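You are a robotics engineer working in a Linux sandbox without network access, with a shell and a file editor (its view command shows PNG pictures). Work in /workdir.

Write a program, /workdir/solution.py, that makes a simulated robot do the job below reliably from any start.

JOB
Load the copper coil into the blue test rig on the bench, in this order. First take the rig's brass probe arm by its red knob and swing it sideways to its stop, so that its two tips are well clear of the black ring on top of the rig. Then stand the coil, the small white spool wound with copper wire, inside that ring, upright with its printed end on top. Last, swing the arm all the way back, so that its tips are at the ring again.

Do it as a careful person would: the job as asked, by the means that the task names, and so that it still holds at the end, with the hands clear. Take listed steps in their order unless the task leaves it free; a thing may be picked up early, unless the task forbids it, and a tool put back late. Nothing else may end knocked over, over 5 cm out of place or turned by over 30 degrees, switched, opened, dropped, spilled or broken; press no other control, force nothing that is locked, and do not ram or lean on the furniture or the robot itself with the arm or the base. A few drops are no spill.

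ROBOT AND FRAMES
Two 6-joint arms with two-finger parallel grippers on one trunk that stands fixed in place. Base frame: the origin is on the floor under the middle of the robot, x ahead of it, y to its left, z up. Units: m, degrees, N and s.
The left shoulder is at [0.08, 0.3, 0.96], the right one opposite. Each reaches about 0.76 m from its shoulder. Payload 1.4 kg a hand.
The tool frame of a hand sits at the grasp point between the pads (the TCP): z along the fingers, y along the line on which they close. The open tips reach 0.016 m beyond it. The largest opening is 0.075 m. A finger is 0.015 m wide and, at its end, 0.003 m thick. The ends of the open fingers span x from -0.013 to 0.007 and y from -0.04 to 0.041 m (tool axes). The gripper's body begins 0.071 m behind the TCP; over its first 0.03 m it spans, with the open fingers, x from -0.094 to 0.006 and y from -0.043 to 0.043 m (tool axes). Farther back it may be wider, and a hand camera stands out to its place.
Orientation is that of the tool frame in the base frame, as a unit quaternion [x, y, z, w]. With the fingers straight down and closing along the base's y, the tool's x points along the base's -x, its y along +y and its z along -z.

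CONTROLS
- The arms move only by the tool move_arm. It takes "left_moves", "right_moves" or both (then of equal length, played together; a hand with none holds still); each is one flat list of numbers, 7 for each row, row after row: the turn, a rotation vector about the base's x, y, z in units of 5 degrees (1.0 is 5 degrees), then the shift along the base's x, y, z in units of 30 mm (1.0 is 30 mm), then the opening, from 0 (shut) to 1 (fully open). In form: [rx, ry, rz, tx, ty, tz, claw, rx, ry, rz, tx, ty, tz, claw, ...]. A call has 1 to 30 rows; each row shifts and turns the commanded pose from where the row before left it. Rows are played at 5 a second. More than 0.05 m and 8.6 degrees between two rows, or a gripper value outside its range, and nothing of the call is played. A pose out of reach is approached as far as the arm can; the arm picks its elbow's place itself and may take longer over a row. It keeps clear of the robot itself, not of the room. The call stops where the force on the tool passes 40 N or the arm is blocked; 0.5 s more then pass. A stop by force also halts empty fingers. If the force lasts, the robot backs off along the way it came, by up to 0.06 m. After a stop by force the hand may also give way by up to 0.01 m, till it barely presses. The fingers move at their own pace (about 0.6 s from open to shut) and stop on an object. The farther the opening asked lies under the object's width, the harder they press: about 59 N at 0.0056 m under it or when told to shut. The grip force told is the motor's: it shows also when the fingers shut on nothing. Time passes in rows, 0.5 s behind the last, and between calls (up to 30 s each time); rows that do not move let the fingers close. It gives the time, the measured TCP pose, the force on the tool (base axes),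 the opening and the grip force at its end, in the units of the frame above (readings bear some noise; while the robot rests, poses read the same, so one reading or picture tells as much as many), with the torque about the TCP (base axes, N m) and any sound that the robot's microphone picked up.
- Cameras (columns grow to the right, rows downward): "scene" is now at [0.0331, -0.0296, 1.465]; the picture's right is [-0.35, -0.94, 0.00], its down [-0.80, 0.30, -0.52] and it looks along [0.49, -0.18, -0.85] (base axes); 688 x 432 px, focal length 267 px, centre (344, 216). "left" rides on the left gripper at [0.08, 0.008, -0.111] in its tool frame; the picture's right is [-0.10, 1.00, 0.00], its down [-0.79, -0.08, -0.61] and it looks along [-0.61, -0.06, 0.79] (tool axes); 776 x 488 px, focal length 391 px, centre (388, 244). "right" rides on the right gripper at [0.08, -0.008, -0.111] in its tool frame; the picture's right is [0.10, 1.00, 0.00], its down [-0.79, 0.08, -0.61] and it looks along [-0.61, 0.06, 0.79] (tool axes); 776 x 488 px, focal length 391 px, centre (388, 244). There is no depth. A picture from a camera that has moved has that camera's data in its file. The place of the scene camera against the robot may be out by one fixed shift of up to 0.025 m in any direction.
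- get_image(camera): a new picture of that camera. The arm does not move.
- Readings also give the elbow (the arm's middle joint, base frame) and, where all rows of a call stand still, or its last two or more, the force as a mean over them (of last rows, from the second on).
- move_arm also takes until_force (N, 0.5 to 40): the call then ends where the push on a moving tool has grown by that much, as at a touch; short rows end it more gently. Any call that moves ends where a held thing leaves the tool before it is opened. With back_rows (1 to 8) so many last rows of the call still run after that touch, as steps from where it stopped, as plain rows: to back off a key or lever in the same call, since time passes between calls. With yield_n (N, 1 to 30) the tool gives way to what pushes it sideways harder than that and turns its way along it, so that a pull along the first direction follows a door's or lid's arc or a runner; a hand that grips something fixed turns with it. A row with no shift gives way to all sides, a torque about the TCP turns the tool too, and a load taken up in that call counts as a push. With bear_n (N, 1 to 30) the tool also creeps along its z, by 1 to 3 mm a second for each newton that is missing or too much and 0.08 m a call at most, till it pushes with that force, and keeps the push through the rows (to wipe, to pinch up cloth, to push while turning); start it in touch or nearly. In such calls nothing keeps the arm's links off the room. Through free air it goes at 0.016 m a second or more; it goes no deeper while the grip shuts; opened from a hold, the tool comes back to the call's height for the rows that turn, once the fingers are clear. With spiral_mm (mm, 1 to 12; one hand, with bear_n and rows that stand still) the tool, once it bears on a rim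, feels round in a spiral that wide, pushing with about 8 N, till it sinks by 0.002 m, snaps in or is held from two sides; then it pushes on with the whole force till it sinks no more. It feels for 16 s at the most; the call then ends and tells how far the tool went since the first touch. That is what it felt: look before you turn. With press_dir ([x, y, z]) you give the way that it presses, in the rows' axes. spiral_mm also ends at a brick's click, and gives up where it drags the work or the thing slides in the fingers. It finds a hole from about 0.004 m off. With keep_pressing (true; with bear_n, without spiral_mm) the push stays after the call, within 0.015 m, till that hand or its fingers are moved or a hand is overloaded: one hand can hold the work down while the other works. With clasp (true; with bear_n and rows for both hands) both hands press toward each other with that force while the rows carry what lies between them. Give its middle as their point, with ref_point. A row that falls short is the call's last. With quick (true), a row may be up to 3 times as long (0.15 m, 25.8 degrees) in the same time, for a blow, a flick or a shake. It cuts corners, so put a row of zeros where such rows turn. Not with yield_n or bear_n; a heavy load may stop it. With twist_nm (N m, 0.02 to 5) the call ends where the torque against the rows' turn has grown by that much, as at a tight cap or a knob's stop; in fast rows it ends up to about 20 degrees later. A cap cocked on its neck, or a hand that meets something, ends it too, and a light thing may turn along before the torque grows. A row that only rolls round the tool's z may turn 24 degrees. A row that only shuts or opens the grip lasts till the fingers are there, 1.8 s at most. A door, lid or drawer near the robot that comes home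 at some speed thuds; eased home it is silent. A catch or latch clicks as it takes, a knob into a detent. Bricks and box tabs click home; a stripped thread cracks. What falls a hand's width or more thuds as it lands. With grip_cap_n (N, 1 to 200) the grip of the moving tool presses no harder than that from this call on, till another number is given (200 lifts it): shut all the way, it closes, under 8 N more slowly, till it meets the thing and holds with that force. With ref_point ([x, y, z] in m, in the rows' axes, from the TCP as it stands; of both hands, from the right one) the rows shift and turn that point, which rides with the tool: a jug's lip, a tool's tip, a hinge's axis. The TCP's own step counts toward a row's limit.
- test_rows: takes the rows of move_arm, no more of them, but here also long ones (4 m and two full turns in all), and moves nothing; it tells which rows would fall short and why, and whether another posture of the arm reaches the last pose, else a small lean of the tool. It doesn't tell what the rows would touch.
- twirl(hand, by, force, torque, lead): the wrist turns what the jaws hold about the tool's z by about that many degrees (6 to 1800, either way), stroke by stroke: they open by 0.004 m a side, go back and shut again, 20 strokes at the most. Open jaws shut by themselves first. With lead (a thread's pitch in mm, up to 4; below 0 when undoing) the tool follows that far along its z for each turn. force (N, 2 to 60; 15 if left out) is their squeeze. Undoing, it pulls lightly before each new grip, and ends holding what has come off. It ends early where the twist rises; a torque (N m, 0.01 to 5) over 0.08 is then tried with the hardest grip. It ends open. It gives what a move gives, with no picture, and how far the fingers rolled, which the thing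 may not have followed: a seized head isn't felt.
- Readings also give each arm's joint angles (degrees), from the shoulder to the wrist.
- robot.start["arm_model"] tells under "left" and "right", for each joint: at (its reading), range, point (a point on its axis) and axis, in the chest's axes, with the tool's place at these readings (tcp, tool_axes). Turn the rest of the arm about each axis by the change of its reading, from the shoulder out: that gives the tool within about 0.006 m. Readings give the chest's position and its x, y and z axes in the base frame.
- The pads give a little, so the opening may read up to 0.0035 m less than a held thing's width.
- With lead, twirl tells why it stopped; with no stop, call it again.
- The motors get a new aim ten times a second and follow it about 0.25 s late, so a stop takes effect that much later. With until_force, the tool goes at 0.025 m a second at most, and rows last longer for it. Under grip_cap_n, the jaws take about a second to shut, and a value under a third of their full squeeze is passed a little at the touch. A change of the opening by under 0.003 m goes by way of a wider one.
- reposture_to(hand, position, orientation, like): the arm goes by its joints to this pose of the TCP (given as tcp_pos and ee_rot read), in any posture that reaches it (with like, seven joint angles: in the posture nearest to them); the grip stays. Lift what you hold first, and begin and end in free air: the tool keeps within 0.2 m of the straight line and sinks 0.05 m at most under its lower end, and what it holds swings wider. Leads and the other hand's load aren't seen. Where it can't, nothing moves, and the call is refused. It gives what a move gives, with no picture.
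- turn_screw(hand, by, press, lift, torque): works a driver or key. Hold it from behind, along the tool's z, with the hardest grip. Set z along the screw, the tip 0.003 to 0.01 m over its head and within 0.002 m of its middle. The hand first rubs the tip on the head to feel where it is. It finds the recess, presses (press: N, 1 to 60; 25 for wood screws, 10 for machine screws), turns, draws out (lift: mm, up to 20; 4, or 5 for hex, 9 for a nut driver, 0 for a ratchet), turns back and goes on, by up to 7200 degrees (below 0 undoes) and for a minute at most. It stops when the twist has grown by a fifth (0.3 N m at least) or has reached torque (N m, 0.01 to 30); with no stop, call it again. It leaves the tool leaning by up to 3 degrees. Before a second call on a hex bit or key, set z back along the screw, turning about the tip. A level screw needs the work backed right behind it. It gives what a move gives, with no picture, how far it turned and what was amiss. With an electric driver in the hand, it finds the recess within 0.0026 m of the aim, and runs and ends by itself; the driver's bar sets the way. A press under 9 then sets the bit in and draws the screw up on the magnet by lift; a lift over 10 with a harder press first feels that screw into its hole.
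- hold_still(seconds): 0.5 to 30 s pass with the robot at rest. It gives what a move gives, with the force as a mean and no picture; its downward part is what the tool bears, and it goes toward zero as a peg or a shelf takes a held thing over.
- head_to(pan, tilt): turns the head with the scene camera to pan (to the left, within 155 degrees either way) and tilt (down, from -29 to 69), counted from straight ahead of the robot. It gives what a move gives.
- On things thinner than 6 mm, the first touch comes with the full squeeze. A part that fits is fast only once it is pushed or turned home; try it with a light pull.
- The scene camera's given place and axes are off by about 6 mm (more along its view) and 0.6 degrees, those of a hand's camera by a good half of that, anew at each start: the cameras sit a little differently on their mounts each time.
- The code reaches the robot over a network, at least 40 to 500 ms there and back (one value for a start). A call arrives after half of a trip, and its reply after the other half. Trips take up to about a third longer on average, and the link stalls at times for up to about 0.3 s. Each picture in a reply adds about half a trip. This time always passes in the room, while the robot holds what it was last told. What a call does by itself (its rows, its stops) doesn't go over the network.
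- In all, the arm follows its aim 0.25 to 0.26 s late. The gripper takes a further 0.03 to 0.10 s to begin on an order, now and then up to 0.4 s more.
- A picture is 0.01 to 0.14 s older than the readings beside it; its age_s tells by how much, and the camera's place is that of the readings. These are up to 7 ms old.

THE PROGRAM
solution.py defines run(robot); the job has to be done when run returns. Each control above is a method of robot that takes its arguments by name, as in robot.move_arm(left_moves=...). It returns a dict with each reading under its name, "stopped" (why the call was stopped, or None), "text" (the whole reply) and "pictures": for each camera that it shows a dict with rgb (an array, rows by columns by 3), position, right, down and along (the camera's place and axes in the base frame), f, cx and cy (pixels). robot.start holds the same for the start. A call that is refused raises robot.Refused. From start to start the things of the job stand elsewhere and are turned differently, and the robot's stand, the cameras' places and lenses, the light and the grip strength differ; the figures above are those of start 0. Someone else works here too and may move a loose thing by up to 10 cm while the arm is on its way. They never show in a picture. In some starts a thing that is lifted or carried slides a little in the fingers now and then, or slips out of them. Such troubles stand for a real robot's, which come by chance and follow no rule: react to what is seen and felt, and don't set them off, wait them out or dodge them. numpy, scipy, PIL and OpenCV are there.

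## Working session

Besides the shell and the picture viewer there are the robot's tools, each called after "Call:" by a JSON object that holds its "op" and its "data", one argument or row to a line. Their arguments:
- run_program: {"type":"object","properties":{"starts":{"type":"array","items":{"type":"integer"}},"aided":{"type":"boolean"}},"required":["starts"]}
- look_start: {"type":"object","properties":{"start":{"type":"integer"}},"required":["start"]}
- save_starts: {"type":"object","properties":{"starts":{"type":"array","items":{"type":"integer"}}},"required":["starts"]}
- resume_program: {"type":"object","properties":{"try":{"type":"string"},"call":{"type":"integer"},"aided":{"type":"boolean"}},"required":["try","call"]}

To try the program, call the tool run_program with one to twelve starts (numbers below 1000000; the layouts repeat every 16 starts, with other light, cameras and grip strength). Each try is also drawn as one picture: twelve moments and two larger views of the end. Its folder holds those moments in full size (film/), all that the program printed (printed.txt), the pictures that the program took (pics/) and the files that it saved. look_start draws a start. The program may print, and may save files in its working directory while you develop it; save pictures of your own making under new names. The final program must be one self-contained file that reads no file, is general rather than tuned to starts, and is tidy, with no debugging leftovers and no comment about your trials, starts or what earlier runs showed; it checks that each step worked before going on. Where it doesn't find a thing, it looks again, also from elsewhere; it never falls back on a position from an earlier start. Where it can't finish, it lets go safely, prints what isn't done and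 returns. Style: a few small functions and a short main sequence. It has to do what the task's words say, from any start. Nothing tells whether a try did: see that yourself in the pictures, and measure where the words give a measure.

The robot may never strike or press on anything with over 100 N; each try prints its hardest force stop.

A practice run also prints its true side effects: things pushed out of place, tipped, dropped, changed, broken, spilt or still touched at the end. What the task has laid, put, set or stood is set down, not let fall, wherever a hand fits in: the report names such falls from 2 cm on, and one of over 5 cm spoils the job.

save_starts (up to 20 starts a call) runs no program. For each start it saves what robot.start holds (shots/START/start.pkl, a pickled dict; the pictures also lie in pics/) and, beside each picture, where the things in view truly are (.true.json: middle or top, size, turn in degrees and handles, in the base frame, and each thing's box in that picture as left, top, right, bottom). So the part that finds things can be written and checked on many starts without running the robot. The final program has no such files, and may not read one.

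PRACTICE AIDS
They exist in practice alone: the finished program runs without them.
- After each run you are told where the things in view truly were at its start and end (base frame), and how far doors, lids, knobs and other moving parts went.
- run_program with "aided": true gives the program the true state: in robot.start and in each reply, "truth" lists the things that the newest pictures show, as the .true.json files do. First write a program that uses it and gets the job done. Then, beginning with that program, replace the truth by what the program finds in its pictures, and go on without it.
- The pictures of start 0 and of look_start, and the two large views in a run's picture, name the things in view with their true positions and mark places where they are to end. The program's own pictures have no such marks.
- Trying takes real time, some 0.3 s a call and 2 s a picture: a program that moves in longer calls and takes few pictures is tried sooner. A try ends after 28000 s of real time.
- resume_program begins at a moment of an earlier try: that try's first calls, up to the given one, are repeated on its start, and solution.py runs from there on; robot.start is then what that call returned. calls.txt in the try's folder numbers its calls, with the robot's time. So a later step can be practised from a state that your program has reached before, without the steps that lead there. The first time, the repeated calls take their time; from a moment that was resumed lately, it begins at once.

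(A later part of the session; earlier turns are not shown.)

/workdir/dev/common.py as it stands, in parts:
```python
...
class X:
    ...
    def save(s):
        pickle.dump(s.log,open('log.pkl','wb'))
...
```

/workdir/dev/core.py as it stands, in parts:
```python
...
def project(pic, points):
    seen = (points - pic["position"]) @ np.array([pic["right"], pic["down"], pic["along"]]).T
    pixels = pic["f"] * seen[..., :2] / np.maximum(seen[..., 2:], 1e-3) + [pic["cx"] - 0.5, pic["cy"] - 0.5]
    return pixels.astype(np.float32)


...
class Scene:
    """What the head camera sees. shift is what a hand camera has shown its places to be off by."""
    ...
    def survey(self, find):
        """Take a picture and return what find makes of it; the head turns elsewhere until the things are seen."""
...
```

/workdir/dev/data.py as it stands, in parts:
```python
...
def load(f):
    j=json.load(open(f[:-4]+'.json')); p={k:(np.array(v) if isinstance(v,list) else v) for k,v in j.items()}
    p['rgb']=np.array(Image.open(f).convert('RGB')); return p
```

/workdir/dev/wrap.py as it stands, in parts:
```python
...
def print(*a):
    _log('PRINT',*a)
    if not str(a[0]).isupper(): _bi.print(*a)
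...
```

Call:
{"op": "run_program", "data": {
  "starts": [1000,1001,1002,1003,1004,1005,1006,1007]
}}

```text
start 1000: the program ran to its end; ended at 176 s after 118 calls; force stops 0; side effects: none; picture: runs/019_start1000/film.png
truly, at the start (base frame, m): driver test rig contact arm middle [0.577, -0.15, 0.969], turned to 60.0 degrees (shut 0.0, open 60.0); inductor coil middle [0.426, 0.159, 0.874], turned 36.0 degrees; driver test rig cradle top [0.6, 0.0, 0.935], turned -90.0 degrees; capacitor middle [0.38, 0.26, 0.874], turned -90.0 degrees; capacitor middle [0.38, 0.355, 0.872], turned -90.0 degrees; power resistor middle [0.38, 0.45, 0.867], turned -90.0 degrees; coil winder crank middle [0.39, -0.515, 0.956], turned to 0.0 degrees (shut 0.0, open 360.0); woofer middle [0.44, -0.26, 0.895], turned -90.0 degrees; coil winder chuck middle [0.485, -0.49, 0.995], turned to 0.0 degrees (shut 0.0, open 360.0); component meter power switch middle [0.558, 0.322, 0.895], turned to -25.0 degrees (shut -25.0, open 25.0); sleeved lead middle [0.38, 0.609, 0.865], turned -90.0 degrees; driver test rig power switch middle [0.468, -0.11, 0.888], turned to -25.0 degrees (shut -25.0, open 25.0); sleeved lead middle [0.42, 0.609, 0.865], turned -90.0 degrees; driver test rig sweep button middle [0.471, -0.07, 0.893], slid to -0.0 (shut 0.0, open 0.004); woofer middle [0.64, -0.26, 0.895], turned -90.0 degrees; coil winder supply spool middle [0.65, -0.49, 0.943], turned to 0.0 degrees (shut 0.0, open 360.0)
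truly, at the end (base frame, m): driver test rig contact arm middle [0.577, -0.15, 0.969], turned to 60.0 degrees (shut 0.0, open 60.0); inductor coil middle [0.598, 0.001, 0.949], turned 31.0 degrees; driver test rig cradle top [0.6, 0.0, 0.935], turned -90.0 degrees; coil winder crank middle [0.39, -0.515, 0.956], turned to 0.0 degrees (shut 0.0, open 360.0); coil winder chuck middle [0.485, -0.49, 0.995], turned to 0.0 degrees (shut 0.0, open 360.0); capacitor middle [0.38, 0.355, 0.872], turned -90.0 degrees; coil winder reset button middle [0.421, -0.435, 0.89], slid to -0.0 (shut 0.0, open 0.004); woofer middle [0.44, -0.26, 0.895], turned -90.0 degrees; capacitor middle [0.38, 0.26, 0.874], turned -90.0 degrees; power resistor middle [0.38, 0.45, 0.867], turned -90.0 degrees; component meter range dial middle [0.56, 0.38, 0.9], turned to 0.0 degrees (shut 0.0, open 120.0); component meter power switch middle [0.558, 0.322, 0.895], turned to -25.0 degrees (shut -25.0, open 25.0); sleeved lead middle [0.38, 0.609, 0.865], turned -90.0 degrees; sleeved lead middle [0.42, 0.609, 0.865], turned -90.0 degrees; driver test rig power switch middle [0.468, -0.11, 0.888], turned to -25.0 degrees (shut -25.0, open 25.0); coil winder supply spool middle [0.65, -0.49, 0.943], turned to 0.0 degrees (shut 0.0, open 360.0)
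truly, parts that move: driver test rig contact arm turns from 0 (shut) to 60 (open) degrees: 60 at the start, -0 to 60 on the way, 60 at the end; coil winder crank turns from 0 (shut) to 360 (open) degrees: 0 at the start, 0 to 0 on the way, 0 at the end; coil winder chuck turns from 0 (shut) to 360 (open) degrees: 0 at the start, 0 to 0 on the way, 0 at the end; component meter power switch turns from -25 (shut) to 25 (open) degrees: -25 at the start, -25 to -25 on the way, -25 at the end; driver test rig power switch turns from -25 (shut) to 25 (open) degrees: -25 at the start, -25 to -25 on the way, -25 at the end; driver test rig sweep button slides from 0 (shut) to 4 (open) mm: -0 at the start, -0 to -0 on the way, -0 at the end; coil winder supply spool turns from 0 (shut) to 360 (open) degrees: 0 at the start, 0 to 0 on the way, 0 at the end; component meter range dial turns from 0 (shut) to 120 (open) degrees: 0 at the start, 0 to 0 on the way, 0 at the end
Trying again: the probe arm is not at its stop.
Trying again: the coil has moved.

start 1001: the program ran to its end; ended at 127 s after 79 calls; force stops 0; side effects: none; picture: runs/019_start1001/film.png
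truly, at the start (base frame, m): driver test rig contact arm middle [0.577, -0.2, 0.969], turned to 60.0 degrees (shut 0.0, open 60.0); inductor coil middle [0.36, -0.136, 0.874], turned -141.0 degrees; driver test rig cradle top [0.6, -0.05, 0.935], turned -90.0 degrees; capacitor middle [0.38, 0.305, 0.872], turned -90.0 degrees; capacitor middle [0.38, 0.21, 0.874], turned -90.0 degrees; coil winder crank middle [0.39, -0.565, 0.956], turned to 0.0 degrees (shut 0.0, open 360.0); power resistor middle [0.38, 0.4, 0.867], turned -90.0 degrees; coil winder reset button middle [0.421, -0.485, 0.89], slid to -0.0 (shut 0.0, open 0.004); coil winder chuck middle [0.485, -0.54, 0.995], turned to 0.0 degrees (shut 0.0, open 360.0); woofer middle [0.44, -0.31, 0.895], turned -90.0 degrees; component meter range dial middle [0.56, 0.33, 0.9], turned to 0.0 degrees (shut 0.0, open 120.0); component meter power switch middle [0.558, 0.272, 0.895], turned to -25.0 degrees (shut -25.0, open 25.0); sleeved lead middle [0.38, 0.559, 0.865], turned -90.0 degrees; sleeved lead middle [0.42, 0.559, 0.865], turned -90.0 degrees; driver test rig power switch middle [0.468, -0.16, 0.888], turned to -25.0 degrees (shut -25.0, open 25.0); coil winder supply spool middle [0.65, -0.54, 0.943], turned to 0.0 degrees (shut 0.0, open 360.0)
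truly, at the end (base frame, m): driver test rig contact arm middle [0.577, -0.2, 0.969], turned to 60.0 degrees (shut 0.0, open 60.0); inductor coil middle [0.599, -0.051, 0.949], turned -122.0 degrees; driver test rig cradle top [0.6, -0.05, 0.935], turned -90.0 degrees; woofer middle [0.44, -0.31, 0.895], turned -90.0 degrees; capacitor middle [0.38, 0.305, 0.872], turned -90.0 degrees; power resistor middle [0.38, 0.4, 0.867], turned -90.0 degrees; coil winder chuck middle [0.485, -0.54, 0.995], turned to 0.0 degrees (shut 0.0, open 360.0); coil winder crank middle [0.39, -0.565, 0.956], turned to 0.0 degrees (shut 0.0, open 360.0); coil winder reset button middle [0.421, -0.485, 0.89], slid to -0.0 (shut 0.0, open 0.004); capacitor middle [0.38, 0.21, 0.874], turned -90.0 degrees; component meter range dial middle [0.56, 0.33, 0.9], turned to 0.0 degrees (shut 0.0, open 120.0); sleeved lead middle [0.38, 0.559, 0.865], turned -90.0 degrees; component meter power switch middle [0.558, 0.272, 0.895], turned to -25.0 degrees (shut -25.0, open 25.0); sleeved lead middle [0.42, 0.559, 0.865], turned -90.0 degrees; driver test rig power switch middle [0.468, -0.16, 0.888], turned to -25.0 degrees (shut -25.0, open 25.0); driver test rig sweep button middle [0.471, -0.12, 0.893], slid to -0.0 (shut 0.0, open 0.004)
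truly, parts that move: driver test rig contact arm turns from 0 (shut) to 60 (open) degrees: 60 at the start, -0 to 60 on the way, 60 at the end; coil winder crank turns from 0 (shut) to 360 (open) degrees: 0 at the start, 0 to 0 on the way, 0 at the end; coil winder reset button slides from 0 (shut) to 4 (open) mm: -0 at the start, -0 to -0 on the way, -0 at the end; coil winder chuck turns from 0 (shut) to 360 (open) degrees: 0 at the start, 0 to 0 on the way, 0 at the end; component meter range dial turns from 0 (shut) to 120 (open) degrees: 0 at the start, 0 to 0 on the way, 0 at the end; component meter power switch turns from -25 (shut) to 25 (open) degrees: -25 at the start, -25 to -25 on the way, -25 at the end; driver test rig power switch turns from -25 (shut) to 25 (open) degrees: -25 at the start, -25 to -25 on the way, -25 at the end; coil winder supply spool turns from 0 (shut) to 360 (open) degrees: 0 at the start, 0 to 0 on the way, 0 at the end

start 1002: the program ran to its end; ended at 113 s after 73 calls; force stops 0; side effects: none; picture: runs/019_start1002/film.png
truly, at the start (base frame, m): driver test rig contact arm middle [0.577, -0.05, 0.969], turned to 60.0 degrees (shut 0.0, open 60.0); inductor coil middle [0.37, 0.14, 0.874], turned 165.0 degrees; driver test rig cradle top [0.6, 0.1, 0.935], turned -90.0 degrees; capacitor middle [0.38, 0.36, 0.874], turned -90.0 degrees; coil winder crank middle [0.39, -0.415, 0.956], turned to 0.0 degrees (shut 0.0, open 360.0); capacitor middle [0.38, 0.455, 0.872], turned -90.0 degrees; woofer middle [0.44, -0.16, 0.895], turned -90.0 degrees; coil winder chuck middle [0.485, -0.39, 0.995], turned to 0.0 degrees (shut 0.0, open 360.0); power resistor middle [0.38, 0.55, 0.867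], turned -90.0 degrees; driver test rig sweep button middle [0.471, 0.03, 0.893], slid to -0.0 (shut 0.0, open 0.004); driver test rig power switch middle [0.468, -0.01, 0.888], turned to -25.0 degrees (shut -25.0, open 25.0); hand tool drawer middle [0.504, 0.08, 0.73], slid to 0.0 (shut 0.0, open 0.38); coil winder supply spool middle [0.65, -0.39, 0.943], turned to 0.0 degrees (shut 0.0, open 360.0); crossover drawer middle [0.504, -0.56, 0.73], slid to 0.0 (shut 0.0, open 0.38); woofer middle [0.64, -0.16, 0.895], turned -90.0 degrees; empty bobbin middle [0.66, -0.53, 0.874], turned 0.0 degrees
truly, at the end (base frame, m): driver test rig contact arm middle [0.577, -0.05, 0.969], turned to 60.0 degrees (shut 0.0, open 60.0); inductor coil middle [0.602, 0.1, 0.949], turned 149.0 degrees; driver test rig cradle top [0.6, 0.1, 0.935], turned -90.0 degrees; coil winder crank middle [0.39, -0.415, 0.956], turned to 0.0 degrees (shut 0.0, open 360.0); coil winder chuck middle [0.485, -0.39, 0.995], turned to 0.0 degrees (shut 0.0, open 360.0); capacitor middle [0.38, 0.36, 0.874], turned -90.0 degrees; coil winder reset button middle [0.421, -0.335, 0.89], slid to -0.0 (shut 0.0, open 0.004); capacitor middle [0.38, 0.455, 0.872], turned -90.0 degrees; woofer middle [0.44, -0.16, 0.895], turned -90.0 degrees; power resistor middle [0.38, 0.55, 0.867], turned -90.0 degrees; component meter power switch middle [0.558, 0.422, 0.895], turned to -25.0 degrees (shut -25.0, open 25.0); component meter range dial middle [0.56, 0.48, 0.9], turned to 0.0 degrees (shut 0.0, open 120.0); coil winder supply spool middle [0.65, -0.39, 0.943], turned to 0.0 degrees (shut 0.0, open 360.0); empty bobbin middle [0.58, -0.53, 0.874], turned 0.0 degrees; driver test rig sweep button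 middle [0.471, 0.03, 0.893], slid to -0.0 (shut 0.0, open 0.004); woofer middle [0.64, -0.16, 0.895], turned -90.0 degrees
truly, parts that move: driver test rig contact arm turns from 0 (shut) to 60 (open) degrees: 60 at the start, -0 to 60 on the way, 60 at the end; coil winder crank turns from 0 (shut) to 360 (open) degrees: 0 at the start, 0 to 0 on the way, 0 at the end; coil winder chuck turns from 0 (shut) to 360 (open) degrees: 0 at the start, 0 to 0 on the way, 0 at the end; driver test rig sweep button slides from 0 (shut) to 4 (open) mm: -0 at the start, -0 to -0 on the way, -0 at the end; driver test rig power switch turns from -25 (shut) to 25 (open) degrees: -25 at the start, -25 to -25 on the way, -25 at the end; hand tool drawer slides from 0 (shut) to 380 (open) mm: 0 at the start, 0 to 0 on the way, 0 at the end; coil winder supply spool turns from 0 (shut) to 360 (open) degrees: 0 at the start, 0 to 0 on the way, 0 at the end; crossover drawer slides from 0 (shut) to 380 (open) mm: 0 at the start, 0 to 0 on the way, 0 at the end

start 1003: the program ran to its end; ended at 127 s after 82 calls; force stops 0; side effects: none; picture: runs/019_start1003/film.png
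truly, at the start (base frame, m): driver test rig contact arm middle [0.527, -0.15, 0.969], turned to 60.0 degrees (shut 0.0, open 60.0); inductor coil middle [0.341, -0.109, 0.874], turned 8.0 degrees; driver test rig cradle top [0.55, 0.0, 0.935], turned -90.0 degrees; coil winder crank middle [0.34, -0.515, 0.956], turned to 0.0 degrees (shut 0.0, open 360.0); capacitor middle [0.33, 0.26, 0.874], turned -90.0 degrees; capacitor middle [0.33, 0.355, 0.872], turned -90.0 degrees; coil winder reset button middle [0.371, -0.435, 0.89], slid to -0.0 (shut 0.0, open 0.004); coil winder chuck middle [0.435, -0.49, 0.995], turned to 0.0 degrees (shut 0.0, open 360.0); power resistor middle [0.33, 0.45, 0.867], turned -90.0 degrees; component meter power switch middle [0.508, 0.322, 0.895], turned to -25.0 degrees (shut -25.0, open 25.0); component meter range dial middle [0.51, 0.38, 0.9], turned to 0.0 degrees (shut 0.0, open 120.0); woofer middle [0.39, -0.26, 0.895], turned -90.0 degrees; sleeved lead middle [0.33, 0.609, 0.865], turned -90.0 degrees; sleeved lead middle [0.37, 0.609, 0.865], turned -90.0 degrees; empty bobbin middle [0.53, -0.63, 0.874], turned 0.0 degrees; coil winder supply spool middle [0.6, -0.49, 0.943], turned to 0.0 degrees (shut 0.0, open 360.0)
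truly, at the end (base frame, m): driver test rig contact arm middle [0.527, -0.15, 0.969], turned to 60.0 degrees (shut 0.0, open 60.0); inductor coil middle [0.551, -0.002, 0.949], turned 13.0 degrees; driver test rig cradle top [0.55, 0.0, 0.935], turned -90.0 degrees; coil winder chuck middle [0.435, -0.49, 0.995], turned to 0.0 degrees (shut 0.0, open 360.0); coil winder crank middle [0.34, -0.515, 0.956], turned to 0.0 degrees (shut 0.0, open 360.0); capacitor middle [0.33, 0.355, 0.872], turned -90.0 degrees; coil winder reset button middle [0.371, -0.435, 0.89], slid to -0.0 (shut 0.0, open 0.004); woofer middle [0.39, -0.26, 0.895], turned -90.0 degrees; capacitor middle [0.33, 0.26, 0.874], turned -90.0 degrees; power resistor middle [0.33, 0.45, 0.867], turned -90.0 degrees; component meter range dial middle [0.51, 0.38, 0.9], turned to 0.0 degrees (shut 0.0, open 120.0); component meter power switch middle [0.508, 0.322, 0.895], turned to -25.0 degrees (shut -25.0, open 25.0); sleeved lead middle [0.33, 0.609, 0.865], turned -90.0 degrees; coil winder supply spool middle [0.6, -0.49, 0.943], turned to 0.0 degrees (shut 0.0, open 360.0); sleeved lead middle [0.37, 0.609, 0.865], turned -90.0 degrees; woofer middle [0.59, -0.26, 0.895], turned -90.0 degrees
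truly, parts that move: driver test rig contact arm turns from 0 (shut) to 60 (open) degrees: 60 at the start, -0 to 60 on the way, 60 at the end; coil winder crank turns from 0 (shut) to 360 (open) degrees: 0 at the start, 0 to 0 on the way, 0 at the end; coil winder reset button slides from 0 (shut) to 4 (open) mm: -0 at the start, -0 to -0 on the way, -0 at the end; coil winder chuck turns from 0 (shut) to 360 (open) degrees: 0 at the start, 0 to 0 on the way, 0 at the end; component meter power switch turns from -25 (shut) to 25 (open) degrees: -25 at the start, -25 to -25 on the way, -25 at the end; component meter range dial turns from 0 (shut) to 120 (open) degrees: 0 at the start, 0 to 0 on the way, 0 at the end; coil winder supply spool turns from 0 (shut) to 360 (open) degrees: 0 at the start, 0 to 0 on the way, 0 at the end; crossover drawer slides from 0 (shut) to 380 (open) mm: 0 at the start, 0 to 0 on the way, 0 at the end

start 1004: the program ran to its end; ended at 112 s after 73 calls; force stops 0; side effects: none; picture: runs/019_start1004/film.png
truly, at the start (base frame, m): driver test rig contact arm middle [0.527, -0.1, 0.969], turned to 60.0 degrees (shut 0.0, open 60.0); inductor coil middle [0.373, 0.217, 0.874], turned -65.0 degrees; driver test rig cradle top [0.55, 0.05, 0.935], turned -90.0 degrees; coil winder crank middle [0.34, -0.465, 0.956], turned to 0.0 degrees (shut 0.0, open 360.0); capacitor middle [0.33, 0.31, 0.874], turned -90.0 degrees; capacitor middle [0.33, 0.405, 0.872], turned -90.0 degrees; coil winder chuck middle [0.435, -0.44, 0.995], turned to 0.0 degrees (shut 0.0, open 360.0); coil winder reset button middle [0.371, -0.385, 0.89], slid to -0.0 (shut 0.0, open 0.004); component meter power switch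 middle [0.508, 0.372, 0.895], turned to -25.0 degrees (shut -25.0, open 25.0); power resistor middle [0.33, 0.5, 0.867], turned -90.0 degrees; woofer middle [0.39, -0.21, 0.895], turned -90.0 degrees; empty bobbin middle [0.53, -0.58, 0.874], turned 0.0 degrees; driver test rig sweep button middle [0.421, -0.02, 0.893], slid to -0.0 (shut 0.0, open 0.004); coil winder supply spool middle [0.6, -0.44, 0.943], turned to 0.0 degrees (shut 0.0, open 360.0); sleeved lead middle [0.33, 0.659, 0.865], turned -90.0 degrees; crossover drawer middle [0.454, -0.61, 0.73], slid to 0.0 (shut 0.0, open 0.38)
truly, at the end (base frame, m): driver test rig contact arm middle [0.527, -0.1, 0.969], turned to 60.0 degrees (shut 0.0, open 60.0); inductor coil middle [0.552, 0.048, 0.949], turned -73.0 degrees; driver test rig cradle top [0.55, 0.05, 0.935], turned -90.0 degrees; coil winder chuck middle [0.435, -0.44, 0.995], turned to 0.0 degrees (shut 0.0, open 360.0); coil winder crank middle [0.34, -0.465, 0.956], turned to 0.0 degrees (shut 0.0, open 360.0); coil winder reset button middle [0.371, -0.385, 0.89], slid to -0.0 (shut 0.0, open 0.004); capacitor middle [0.33, 0.31, 0.874], turned -90.0 degrees; capacitor middle [0.33, 0.405, 0.872], turned -90.0 degrees; woofer middle [0.39, -0.21, 0.895], turned -90.0 degrees; component meter power switch middle [0.508, 0.372, 0.895], turned to -25.0 degrees (shut -25.0, open 25.0); power resistor middle [0.33, 0.5, 0.867], turned -90.0 degrees; component meter range dial middle [0.51, 0.43, 0.9], turned to 0.0 degrees (shut 0.0, open 120.0); coil winder supply spool middle [0.6, -0.44, 0.943], turned to 0.0 degrees (shut 0.0, open 360.0); woofer middle [0.59, -0.21, 0.895], turned -90.0 degrees; driver test rig power switch middle [0.418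, -0.06, 0.888], turned to -25.0 degrees (shut -25.0, open 25.0); sleeved lead middle [0.33, 0.659, 0.865], turned -90.0 degrees
truly, parts that move: driver test rig contact arm turns from 0 (shut) to 60 (open) degrees: 60 at the start, -0 to 60 on the way, 60 at the end; coil winder crank turns from 0 (shut) to 360 (open) degrees: 0 at the start, 0 to 0 on the way, 0 at the end; coil winder chuck turns from 0 (shut) to 360 (open) degrees: 0 at the start, 0 to 0 on the way, 0 at the end; coil winder reset button slides from 0 (shut) to 4 (open) mm: -0 at the start, -0 to -0 on the way, -0 at the end; component meter power switch turns from -25 (shut) to 25 (open) degrees: -25 at the start, -25 to -25 on the way, -25 at the end; driver test rig sweep button slides from 0 (shut) to 4 (open) mm: -0 at the start, -0 to -0 on the way, -0 at the end; coil winder supply spool turns from 0 (shut) to 360 (open) degrees: 0 at the start, 0 to 0 on the way, 0 at the end; crossover drawer slides from 0 (shut) to 380 (open) mm: 0 at the start, 0 to 0 on the way, 0 at the end

start 1005: the program ran to its end; ended at 139 s after 81 calls; force stops 0; side effects: none; picture: runs/019_start1005/film.png
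truly, at the start (base frame, m): driver test rig contact arm middle [0.577, -0.15, 0.969], turned to 60.0 degrees (shut 0.0, open 60.0); inductor coil middle [0.42, -0.055, 0.874], turned 111.0 degrees; driver test rig cradle top [0.6, 0.0, 0.935], turned -90.0 degrees; capacitor middle [0.38, 0.26, 0.874], turned -90.0 degrees; capacitor middle [0.38, 0.355, 0.872], turned -90.0 degrees; power resistor middle [0.38, 0.45, 0.867], turned -90.0 degrees; coil winder crank middle [0.39, -0.515, 0.956], turned to 0.0 degrees (shut 0.0, open 360.0); woofer middle [0.44, -0.26, 0.895], turned -90.0 degrees; coil winder chuck middle [0.485, -0.49, 0.995], turned to 0.0 degrees (shut 0.0, open 360.0); component meter power switch middle [0.558, 0.322, 0.895], turned to -25.0 degrees (shut -25.0, open 25.0); component meter range dial middle [0.56, 0.38, 0.9], turned to 0.0 degrees (shut 0.0, open 120.0); driver test rig power switch middle [0.468, -0.11, 0.888], turned to -25.0 degrees (shut -25.0, open 25.0); sleeved lead middle [0.38, 0.609, 0.865], turned -90.0 degrees; driver test rig sweep button middle [0.471, -0.07, 0.893], slid to -0.0 (shut 0.0, open 0.004); woofer middle [0.64, -0.26, 0.895], turned -90.0 degrees; coil winder supply spool middle [0.65, -0.49, 0.943], turned to 0.0 degrees (shut 0.0, open 360.0)
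truly, at the end (base frame, m): driver test rig contact arm middle [0.577, -0.15, 0.969], turned to 60.0 degrees (shut 0.0, open 60.0); inductor coil middle [0.599, 0.0, 0.949], turned 109.0 degrees; driver test rig cradle top [0.6, 0.0, 0.935], turned -90.0 degrees; coil winder crank middle [0.39, -0.515, 0.956], turned to 0.0 degrees (shut 0.0, open 360.0); coil winder chuck middle [0.485, -0.49, 0.995], turned to 0.0 degrees (shut 0.0, open 360.0); capacitor middle [0.38, 0.355, 0.872], turned -90.0 degrees; coil winder reset button middle [0.421, -0.435, 0.89], slid to -0.0 (shut 0.0, open 0.004); woofer middle [0.44, -0.26, 0.895], turned -90.0 degrees; capacitor middle [0.38, 0.26, 0.874], turned -90.0 degrees; power resistor middle [0.38, 0.45, 0.867], turned -90.0 degrees; component meter range dial middle [0.56, 0.38, 0.9], turned to 0.0 degrees (shut 0.0, open 120.0); component meter power switch middle [0.558, 0.322, 0.895], turned to -25.0 degrees (shut -25.0, open 25.0); sleeved lead middle [0.38, 0.609, 0.865], turned -90.0 degrees; sleeved lead middle [0.42, 0.609, 0.865], turned -90.0 degrees; driver test rig power switch middle [0.468, -0.11, 0.888], turned to -25.0 degrees (shut -25.0, open 25.0); coil winder supply spool middle [0.65, -0.49, 0.943], turned to 0.0 degrees (shut 0.0, open 360.0)
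truly, parts that move: driver test rig contact arm turns from 0 (shut) to 60 (open) degrees: 60 at the start, -0 to 60 on the way, 60 at the end; coil winder crank turns from 0 (shut) to 360 (open) degrees: 0 at the start, 0 to 0 on the way, 0 at the end; coil winder chuck turns from 0 (shut) to 360 (open) degrees: 0 at the start, 0 to 0 on the way, 0 at the end; component meter power switch turns from -25 (shut) to 25 (open) degrees: -25 at the start, -25 to -25 on the way, -25 at the end; component meter range dial turns from 0 (shut) to 120 (open) degrees: 0 at the start, 0 to 0 on the way, 0 at the end; driver test rig power switch turns from -25 (shut) to 25 (open) degrees: -25 at the start, -25 to -25 on the way, -25 at the end; driver test rig sweep button slides from 0 (shut) to 4 (open) mm: -0 at the start, -0 to -0 on the way, -0 at the end; coil winder supply spool turns from 0 (shut) to 360 (open) degrees: 0 at the start, 0 to 0 on the way, 0 at the end

start 1006: the program ran to its end; ended at 129 s after 75 calls; force stops 0; side effects: none; picture: runs/019_start1006/film.png
truly, at the start (base frame, m): driver test rig contact arm middle [0.527, -0.2, 0.969], turned to 60.0 degrees (shut 0.0, open 60.0); inductor coil middle [0.355, -0.11, 0.874], turned 129.0 degrees; driver test rig cradle top [0.55, -0.05, 0.935], turned -90.0 degrees; capacitor middle [0.33, 0.305, 0.872], turned -90.0 degrees; coil winder crank middle [0.34, -0.565, 0.956], turned to 0.0 degrees (shut 0.0, open 360.0); capacitor middle [0.33, 0.21, 0.874], turned -90.0 degrees; power resistor middle [0.33, 0.4, 0.867], turned -90.0 degrees; coil winder reset button middle [0.371, -0.485, 0.89], slid to -0.0 (shut 0.0, open 0.004); coil winder chuck middle [0.435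, -0.54, 0.995], turned to 0.0 degrees (shut 0.0, open 360.0); component meter range dial middle [0.51, 0.33, 0.9], turned to 0.0 degrees (shut 0.0, open 120.0); component meter power switch middle [0.508, 0.272, 0.895], turned to -25.0 degrees (shut -25.0, open 25.0); woofer middle [0.39, -0.31, 0.895], turned -90.0 degrees; sleeved lead middle [0.33, 0.559, 0.865], turned -90.0 degrees; sleeved lead middle [0.37, 0.559, 0.865], turned -90.0 degrees; coil winder supply spool middle [0.6, -0.54, 0.943], turned to 0.0 degrees (shut 0.0, open 360.0); driver test rig power switch middle [0.418, -0.16, 0.888], turned to -25.0 degrees (shut -25.0, open 25.0)
truly, at the end (base frame, m): driver test rig contact arm middle [0.527, -0.2, 0.969], turned to 60.0 degrees (shut 0.0, open 60.0); inductor coil middle [0.551, -0.049, 0.949], turned 177.0 degrees; driver test rig cradle top [0.55, -0.05, 0.935], turned -90.0 degrees; woofer middle [0.39, -0.31, 0.895], turned -90.0 degrees; capacitor middle [0.33, 0.305, 0.872], turned -90.0 degrees; coil winder chuck middle [0.435, -0.54, 0.995], turned to 0.0 degrees (shut 0.0, open 360.0); power resistor middle [0.33, 0.4, 0.867], turned -90.0 degrees; coil winder crank middle [0.34, -0.565, 0.956], turned to 0.0 degrees (shut 0.0, open 360.0); coil winder reset button middle [0.371, -0.485, 0.89], slid to -0.0 (shut 0.0, open 0.004); capacitor middle [0.33, 0.21, 0.874], turned -90.0 degrees; component meter range dial middle [0.51, 0.33, 0.9], turned to 0.0 degrees (shut 0.0, open 120.0); component meter power switch middle [0.508, 0.272, 0.895], turned to -25.0 degrees (shut -25.0, open 25.0); sleeved lead middle [0.33, 0.559, 0.865], turned -90.0 degrees; sleeved lead middle [0.37, 0.559, 0.865], turned -90.0 degrees; driver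 test rig power switch middle [0.418, -0.16, 0.888], turned to -25.0 degrees (shut -25.0, open 25.0); woofer middle [0.59, -0.31, 0.895], turned -90.0 degrees
truly, parts that move: driver test rig contact arm turns from 0 (shut) to 60 (open) degrees: 60 at the start, 0 to 60 on the way, 60 at the end; coil winder crank turns from 0 (shut) to 360 (open) degrees: 0 at the start, 0 to 0 on the way, 0 at the end; coil winder reset button slides from 0 (shut) to 4 (open) mm: -0 at the start, -0 to -0 on the way, -0 at the end; coil winder chuck turns from 0 (shut) to 360 (open) degrees: 0 at the start, 0 to 0 on the way, 0 at the end; component meter range dial turns from 0 (shut) to 120 (open) degrees: 0 at the start, 0 to 0 on the way, 0 at the end; component meter power switch turns from -25 (shut) to 25 (open) degrees: -25 at the start, -25 to -25 on the way, -25 at the end; coil winder supply spool turns from 0 (shut) to 360 (open) degrees: 0 at the start, 0 to 0 on the way, 0 at the end; driver test rig power switch turns from -25 (shut) to 25 (open) degrees: -25 at the start, -25 to -25 on the way, -25 at the end

start 1007: the program ran to its end; ended at 144 s after 83 calls; force stops 0; side effects: none; picture: runs/019_start1007/film.png
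truly, at the start (base frame, m): driver test rig contact arm middle [0.577, -0.15, 0.969], turned to 60.0 degrees (shut 0.0, open 60.0); inductor coil middle [0.365, -0.024, 0.874], turned 133.0 degrees; driver test rig cradle top [0.6, 0.0, 0.935], turned -90.0 degrees; capacitor middle [0.38, 0.26, 0.874], turned -90.0 degrees; capacitor middle [0.38, 0.355, 0.872], turned -90.0 degrees; power resistor middle [0.38, 0.45, 0.867], turned -90.0 degrees; coil winder crank middle [0.39, -0.515, 0.956], turned to 0.0 degrees (shut 0.0, open 360.0); woofer middle [0.44, -0.26, 0.895], turned -90.0 degrees; coil winder chuck middle [0.485, -0.49, 0.995], turned to 0.0 degrees (shut 0.0, open 360.0); component meter power switch middle [0.558, 0.322, 0.895], turned to -25.0 degrees (shut -25.0, open 25.0); component meter range dial middle [0.56, 0.38, 0.9], turned to 0.0 degrees (shut 0.0, open 120.0); driver test rig power switch middle [0.468, -0.11, 0.888], turned to -25.0 degrees (shut -25.0, open 25.0); driver test rig sweep button middle [0.471, -0.07, 0.893], slid to -0.0 (shut 0.0, open 0.004); woofer middle [0.64, -0.26, 0.895], turned -90.0 degrees; coil winder supply spool middle [0.65, -0.49, 0.943], turned to 0.0 degrees (shut 0.0, open 360.0); crossover drawer middle [0.504, -0.66, 0.73], slid to 0.0 (shut 0.0, open 0.38)
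truly, at the end (base frame, m): driver test rig contact arm middle [0.577, -0.15, 0.969], turned to 60.0 degrees (shut 0.0, open 60.0); inductor coil middle [0.599, 0.001, 0.949], turned 134.0 degrees; driver test rig cradle top [0.6, 0.0, 0.935], turned -90.0 degrees; coil winder crank middle [0.39, -0.515, 0.956], turned to 0.0 degrees (shut 0.0, open 360.0); coil winder chuck middle [0.485, -0.49, 0.995], turned to 0.0 degrees (shut 0.0, open 360.0); coil winder reset button middle [0.421, -0.435, 0.89], slid to -0.0 (shut 0.0, open 0.004); woofer middle [0.44, -0.26, 0.895], turned -90.0 degrees; capacitor middle [0.38, 0.355, 0.872], turned -90.0 degrees; power resistor middle [0.38, 0.45, 0.867], turned -90.0 degrees; capacitor middle [0.38, 0.26, 0.874], turned -90.0 degrees; component meter range dial middle [0.56, 0.38, 0.9], turned to 0.0 degrees (shut 0.0, open 120.0); component meter power switch middle [0.558, 0.322, 0.895], turned to -25.0 degrees (shut -25.0, open 25.0); driver test rig power switch middle [0.468, -0.11, 0.888], turned to -25.0 degrees (shut -25.0, open 25.0); sleeved lead middle [0.38, 0.609, 0.865], turned -90.0 degrees; sleeved lead middle [0.42, 0.609, 0.865], turned -90.0 degrees; coil winder supply spool middle [0.65, -0.49, 0.943], turned to 0.0 degrees (shut 0.0, open 360.0)
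truly, parts that move: driver test rig contact arm turns from 0 (shut) to 60 (open) degrees: 60 at the start, -0 to 60 on the way, 60 at the end; coil winder crank turns from 0 (shut) to 360 (open) degrees: 0 at the start, 0 to 0 on the way, 0 at the end; coil winder chuck turns from 0 (shut) to 360 (open) degrees: 0 at the start, 0 to 0 on the way, 0 at the end; component meter power switch turns from -25 (shut) to 25 (open) degrees: -25 at the start, -25 to -25 on the way, -25 at the end; component meter range dial turns from 0 (shut) to 120 (open) degrees: 0 at the start, 0 to 0 on the way, 0 at the end; driver test rig power switch turns from -25 (shut) to 25 (open) degrees: -25 at the start, -25 to -25 on the way, -25 at the end; driver test rig sweep button slides from 0 (shut) to 4 (open) mm: -0 at the start, -0 to -0 on the way, -0 at the end; coil winder supply spool turns from 0 (shut) to 360 (open) degrees: 0 at the start, 0 to 0 on the way, 0 at the end
```

```bash
cd /workdir; sed -n 1,62p runs/019_start1000/dev.txt | cut -c1-150; grep -h INK runs/019_*/dev.txt | tr -d '\n'; echo; grep -h -B3 INK runs/019_*/dev.txt | grep FIT | cut -c1-100
```

```text
1 t=1.6 l n=5 p=[278, 301, 1028] yaw=-0 lean=15 F=[-1, 0, -4] w=0.075
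2 t=3.6 l n=6 p=[331, 360, 1120] yaw=-0 lean=50 F=[1, -2, 4] w=0.075
   FIT fingers #0 at=[323, 358, 1117] d=[-8, -2, -3] tilt=[0, 0] score=0.51
4 t=5.8 r n=5 p=[263, -378, 1026] yaw=-0 lean=14 F=[1, 1, -4] w=0.075
5 t=7.7 r n=6 p=[329, -362, 1124] yaw=-0 lean=51 F=[-1, -1, -1] w=0.075
   FIT fingers #1 at=[331, -362, 1125] d=[3, -1, 1] tilt=[0, 0] score=0.44
   PEAK ring at=[600, -16, 940] score=0.81 second=0.21
   PEAK knob at=[560, -214, 978] score=0.99 second=0.00
   PEAK probe arm at=[89, 199, 0] score=0.34 second=0.10
   ARMYAW 62.7
   PEAK ring at=[600, -16, 940] score=0.80 second=0.21
   PEAK knob at=[560, -214, 978] score=0.99 second=0.00
   PEAK probe arm at=[89, 199, 0] score=0.34 second=0.10
   ARMYAW 62.4
11 t=14.1 r n=11 p=[541, -251, 1046] yaw=62 lean=45 F=[0, -1, 0] w=0.075
   FIT knob #2 at=[550, -187, 969] d=[-10, 27, -9] tilt=[0, 0] score=0.75
13 t=15.8 r n=3 p=[549, -193, 997] yaw=63 lean=45 F=[9, -1, 4] w=0.075
14 t=16.5 r n=1 p=[546, -195, 1006] yaw=63 lean=45 F=[11, -1, 4] w=0.075
   FIT knob #3 at=[549, -191, 971] d=[-1, -5, 2] tilt=[0, 0] score=0.69
16 t=18.2 r n=3 p=[549, -193, 975] yaw=63 lean=45 F=[5, -1, 4] w=0.075
17 t=19.0 r n=1 p=[548, -191, 974] yaw=62 lean=45 F=[2, -1, 0] w=0.075
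   FIT knob #4 at=[552, -190, 971] d=[3, 1, 0] tilt=[0, 0] score=0.69
19 t=24.0 r n=2 p=[548, -191, 972] yaw=62 lean=45 F=[-2, -1, 0] w=0.0214
20 t=28.6 r n=20 p=[506, -113, 972] yaw=0 lean=47 F=[-2, -5, 1] w=0.0204
21 t=30.0 r n=4 p=[505, -109, 972] yaw=-1 lean=47 F=[1, -6, 0] w=0.0206
22 t=31.0 r n=2 p=[506, -110, 973] yaw=-0 lean=47 F=[8, 3, 0] w=0.0206
23 t=32.3 r n=2 p=[497, -106, 970] yaw=2 lean=45 F=[2, 2, 0] w=0.0748
24 t=33.5 r n=3 p=[482, -107, 1027] yaw=2 lean=44 F=[0, -2, -3] w=0.0748
25 t=36.3 r n=11 p=[332, -359, 1124] yaw=-1 lean=50 F=[1, 1, -3] w=0.0748
   PEAK ring at=[588, 8, 940] score=0.85 second=0.21
   PEAK knob at=[492, -102, 978] score=0.98 second=0.00
   PEAK probe arm at=[218, 0, 0] score=0.39 second=0.00
   ARMYAW -0.1
PRINT Trying again: the probe arm is not at its stop.
   PEAK ring at=[588, 8, 940] score=0.85 second=0.21
   PEAK knob at=[492, -102, 978] score=0.98 second=0.00
   PEAK probe arm at=[218, 0, 0] score=0.39 second=0.00
   ARMYAW -0.1
30 t=41.7 r n=10 p=[448, -103, 1046] yaw=1 lean=45 F=[-5, -5, -4] w=0.0748
   FIT knob #5 at=[508, -113, 970] d=[16, -11, -8] tilt=[0, 0] score=0.80
32 t=43.3 r n=3 p=[496, -113, 1007] yaw=-0 lean=45 F=[-5, -3, -2] w=0.0748
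   FIT knob #6 at=[510, -112, 971] d=[2, 0, 0] tilt=[0, 0] score=0.71
34 t=45.2 r n=4 p=[513, -109, 978] yaw=-0 lean=46 F=[0, 2, 3] w=0.0748
35 t=46.0 r n=1 p=[511, -110, 968] yaw=0 lean=45 F=[-1, -1, 0] w=0.0748
36 t=46.8 r n=1 p=[510, -114, 966] yaw=-0 lean=45 F=[-3, -1, -1] w=0.0748
37 t=47.6 r n=1 p=[510, -113, 966] yaw=0 lean=45 F=[-2, -1, -3] w=0.0748
   FIT knob #7 at=[511, -111, 972] d=[1, 1, 1] tilt=[0, 0] score=0.77
39 t=48.9 r n=1 p=[511, -112, 971] yaw=-0 lean=45 F=[-1, -1, -2] w=0.0748
   FIT knob #8 at=[511, -111, 972] d=[0, 0, 0] tilt=[0, 0] score=0.77
41 t=53.9 r n=2 p=[511, -112, 973] yaw=-0 lean=45 F=[-1, -1, 1] w=0.0202
42 t=54.7 r n=1 p=[512, -116, 973] yaw=2 lean=45 F=[5, 4, 2] w=0.0202
43 t=56.1 r n=4 p=[511, -113, 972] yaw=2 lean=45 F=[-3, -4, -1] w=0.0202
44 t=57.0 r n=2 p=[511, -115, 972] yaw=2 lean=45 F=[2, 2, 1] w=0.0202
45 t=58.4 r n=2 p=[511, -115, 972] yaw=2 lean=45 F=[2, 1, 1] w=0.0745
46 t=59.4 r n=2 p=[501, -115, 1025] yaw=3 lean=45 F=[0, 0, -3] w=0.0745
47 t=62.2 r n=11 p=[331, -364, 1128] yaw=-0 lean=50 F=[1, 1, -3] w=0.0745
   PEAK ring at=[608, -2, 940] score=0.85 second=0.21
   PEAK knob at=[512, -116, 978] score=0.98 second=0.00
   PEAK probe arm at=[218, 11, 0] score=0.41 second=0.00
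   ARMYAW 2.1
   PEAK ring at=[608, -2, 940] score=0.84 second=0.21
   PEAK coil at=[432, 154, 888] score=0.91 second=0.18
   INK 0.0073   INK 0.0081   INK 0.0117   INK 0.0130   INK 0.0049   INK 0.0094   INK 0.0061   INK 0.0078   INK 0.0050
   FIT coil #9 at=[431, 154, 876] d=[-1, 0, 2] tilt=[0, -1] score=0.46
   FIT coil #10 at=[431, 156, 876] d=[0, 2, 0] tilt=[-1, -1] score=0.47
   FIT coil #12 at=[514, 146, 877] d=[-4, -2, 3] tilt=[0, -1] score=0.50
   FIT coil #13 at=[513, 145, 876] d=[-1, -1, -1] tilt=[0, -2] score=0.51
   FIT coil #5 at=[365, -135, 874] d=[3, -5, 0] tilt=[-1, 0] score=0.52
   FIT coil #6 at=[366, -136, 874] d=[1, -2, 0] tilt=[-1, -1] score=0.52
   FIT coil #5 at=[378, 135, 882] d=[4, -11, 8] tilt=[0, 1] score=0.51
   FIT coil #6 at=[377, 133, 880] d=[-1, -2, -2] tilt=[-1, -1] score=0.50
   FIT coil #6 at=[330, -116, 872] d=[-18, -18, -2] tilt=[-3, 3] score=0.50
   FIT coil #7 at=[332, -113, 870] d=[2, 3, -2] tilt=[-3, 3] score=0.52
   FIT coil #5 at=[380, 210, 881] d=[4, -8, 7] tilt=[-1, -2] score=0.50
   FIT coil #6 at=[379, 210, 880] d=[-1, 0, -2] tilt=[-2, -3] score=0.48
   FIT coil #5 at=[425, -56, 876] d=[7, -10, 2] tilt=[3, 0] score=0.54
   FIT coil #6 at=[427, -56, 875] d=[3, 0, -1] tilt=[2, -1] score=0.55
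   FIT coil #5 at=[355, -110, 871] d=[5, -12, -3] tilt=[1, 1] score=0.51
   FIT coil #6 at=[357, -110, 871] d=[1, 0, 0] tilt=[1, 1] score=0.51
   FIT coil #5 at=[368, -14, 869] d=[6, 8, -5] tilt=[1, 2] score=0.50
   FIT coil #6 at=[370, -14, 869] d=[2, 0, 0] tilt=[2, 2] score=0.49
```

View /workdir/runs/019_start1000/film.png

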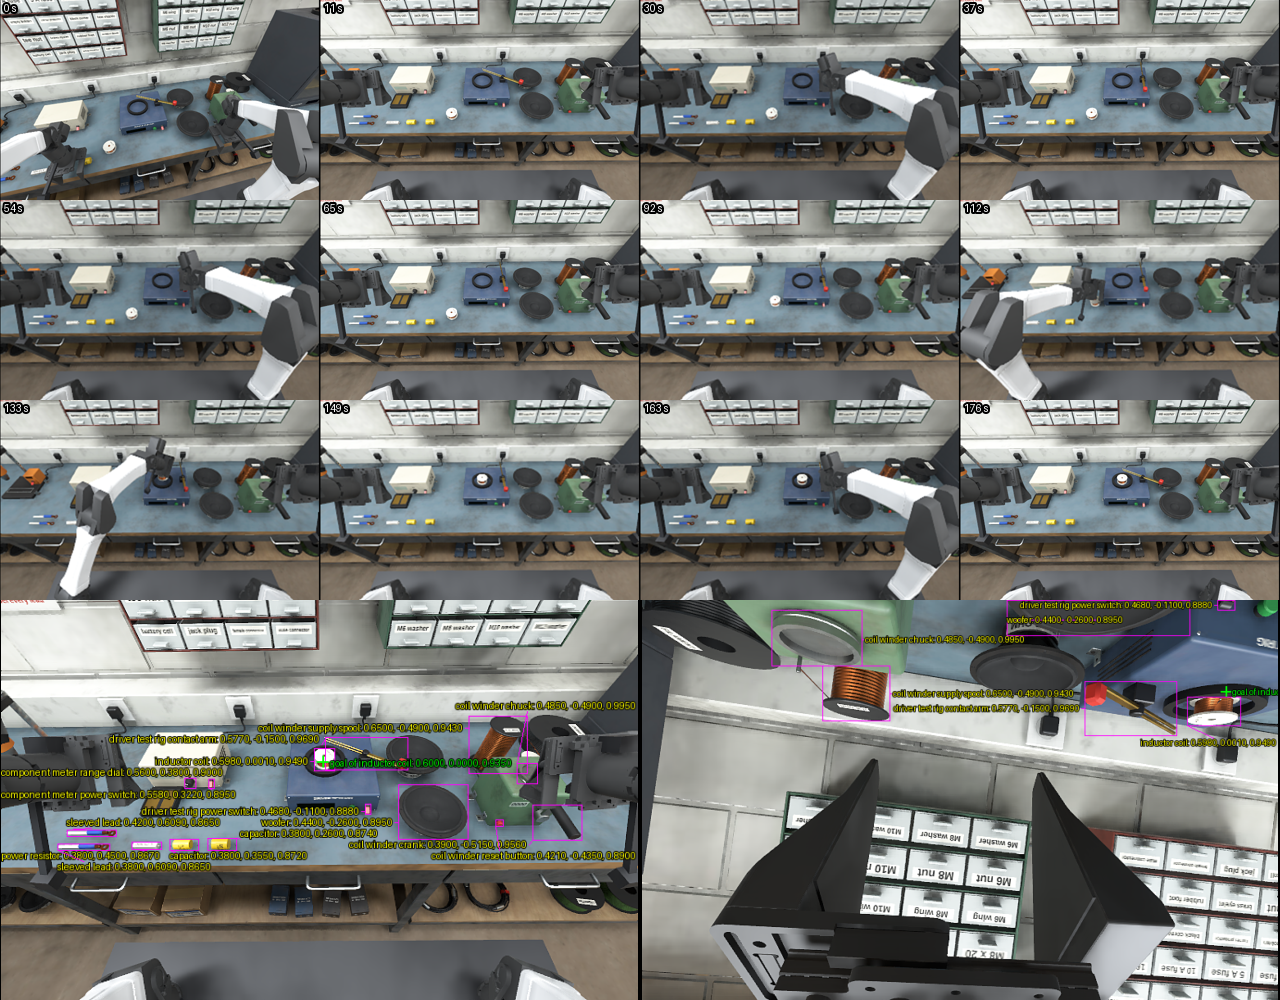

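```bash
cd /workdir; python - <<'E'
import glob,re,numpy as np
A=[]
for d in sorted(glob.glob('runs/0*/dev.txt')):
    if int(d[5:8])<9: continue
    y=[float(x) for x in re.findall(r'ARMYAW (\S+)',open(d).read())]
    if len(y)>=6: A.append((d[5:-8],y))
e=[]
for n,y in A:
    err=[v-60 if v>30 else v for v in y]; e.append(err[:1]+[min(err),max(err)])
    if max(err)-min(err)>1.6: print(n,y)
e=np.array(e); print(len(e),e.min(0),e.max(0),np.percentile(e[:,2]-e[:,1],[50,90,100]))
E
sed -n '/def find_arm/,/def find_coil/p' dev/core.py
```

```text
010_start13 [58.6, 58.8, -0.1, 92.6, 92.3, 92.4, 92.4, 92.7, 92.9, 92.7, 92.8, 92.8, 92.4, 92.2, 93.1, 92.3]
019_start1000 [62.7, 62.4, -0.1, -0.1, 2.1, 2.1, 62.5]
3 [-1.4 -1.4 -0. ] [ 2.7 -0.1 33.1] [ 2.8  28.16 34.5 ]
    def find_arm(self):
        """The red knob, and the yaw of the brass bar from the knob toward the tips."""
        places, red = plan_view(self.pic, self.pic["red"], KNOB_Z)
        _, brass = plan_view(self.pic, self.pic["brass"], KNOB_Z)
        score = band(red, 0, 0.012) * (band(brass, 0.02, 0.04) > 0.02) * within(places, self.ring, 0.25)
        knob = peak(places, score, 0.4, "knob")
        rays = np.array([ahead(yaw) for yaw in range(-60, 120)])[:, None] * np.arange(0.02, 0.22, CELL)[:, None]
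        score = sample(self.pic["brass"], project(self.pic, knob - (KNOB_Z - BAR_Z) * UP + rays)).mean(axis=1)
        yaw = bearing(peak(rays[:, -1], score, 0.2, "probe arm"))
        places, brass = plan_view(self.pic, self.pic["brass"], BAR_Z)
        along, across = (places - knob) @ ahead(yaw), (places - knob) @ ahead(yaw + 90)
        bar = (brass > 0.2) & (abs(along - 0.12) < 0.1) & (abs(across) < 0.014)
        return knob, yaw + np.degrees(np.polyfit(along[bar], across[bar], 1)[0])

    def find_coil(self):
```

```bash
cd /workdir; python - <<'E'
import glob,re,numpy as np
e=[]
for d in sorted(glob.glob('runs/0*/dev.txt')):
    if int(d[5:8])<11: continue
    y=[float(x) for x in re.findall(r'ARMYAW (\S+)',open(d).read())]
    if len(y)<3: continue
    err=[v-60 if v>30 else v for v in y]; e.append([err[0],min(err),max(err)])
    if max(err)-min(err)>1.3: print(d[5:-8],y)
e=np.array(e); print(len(e),e.min(0),e.max(0),np.percentile(e[:,2]-e[:,1],[50,90,100]))
E
ls runs/019_start1000/pics | head -30
```

```text
011_start105 [60.4, 60.4, -0.8, -0.4, 60.6]
011_start111 [61.1, 61.1, -0.9, -0.7, 61.1]
019_start1000 [62.7, 62.4, -0.1, -0.1, 2.1, 2.1, 62.5]
019_start1001 [61.2, 60.7, -0.4, 0.5, 60.9]
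37 [-1.  -1.  -0.7] [2.7 0.1 2.7] [0.6  1.16 2.8 ]
000_left.json
000_left.png
000_right.json
000_right.png
000_scene.json
000_scene.png
003_left.json
003_left.png
007_right.json
007_right.png
009_scene.json
009_scene.png
011_scene.json
011_scene.png
013_right.json
013_right.png
017_right.json
017_right.png
020_right.json
020_right.png
032_scene.json
032_scene.png
034_scene.json
034_scene.png
036_right.json
036_right.png
038_right.json
038_right.png
044_right.json
044_right.png
```

```bash
cd /workdir; cat > dev/t33.py <<'E'
import sys; sys.path.insert(0,'/workdir/dev')
import json,numpy as np,cv2
from PIL import Image
import core
class R:
    def __init__(s,f): s.f=f
    def head_to(s,**k): pass
    def get_image(s,camera):
        j=json.load(open(s.f+'.json')); p={k:np.array(v) if isinstance(v,list) else v for k,v in j.items()}
        p['rgb']=np.array(Image.open(s.f+'.png').convert('RGB')); return {'pictures':{camera:p}}
if __name__=='__main__':
    print(json.load(open(sys.argv[1]+'.json')))
    ims=[]
    for f in sys.argv[1:]:
        s=core.Scene(R(f)); knob,yaw=s.survey(s.find_arm); print(f,knob,yaw)
        u,v=core.project(s.pic,s.ring).round().astype(int); sl=np.s_[v-40:v+40,u-30:u+110]
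        a=s.pic['rgb'][sl]; b=np.dstack([255*s.pic['brass'][sl]]*3).astype('uint8')
        ims.append(cv2.resize(np.vstack([a,b]),None,fx=4,fy=4,interpolation=cv2.INTER_NEAREST))
    Image.fromarray(np.hstack(ims)).save('/tmp/o.png')
E
python dev/t33.py runs/019_start1000/pics/009_scene runs/019_start1000/pics/032_scene $(ls runs/019_start1000/pics/*scene.png | sed -n 6p | sed 's/.png//')
```

```text
{'position': [0.048, -0.0001, 1.475], 'right': [-0.0009, -1.0, 0.0], 'down': [-0.7888, 0.0007, -0.6146], 'along': [0.6146, -0.0005, -0.7888], 'f': 297.8, 'cx': 344.0, 'cy': 216.0, 'age_s': 0.026}
runs/019_start1000/pics/009_scene [ 0.56  -0.214  0.978] 62.71127670479369
runs/019_start1000/pics/032_scene [ 0.502 -0.124  0.978] 0.13775951370370673
runs/019_start1000/pics/057_scene [ 0.502 -0.128  0.978] 2.128077013032608
```

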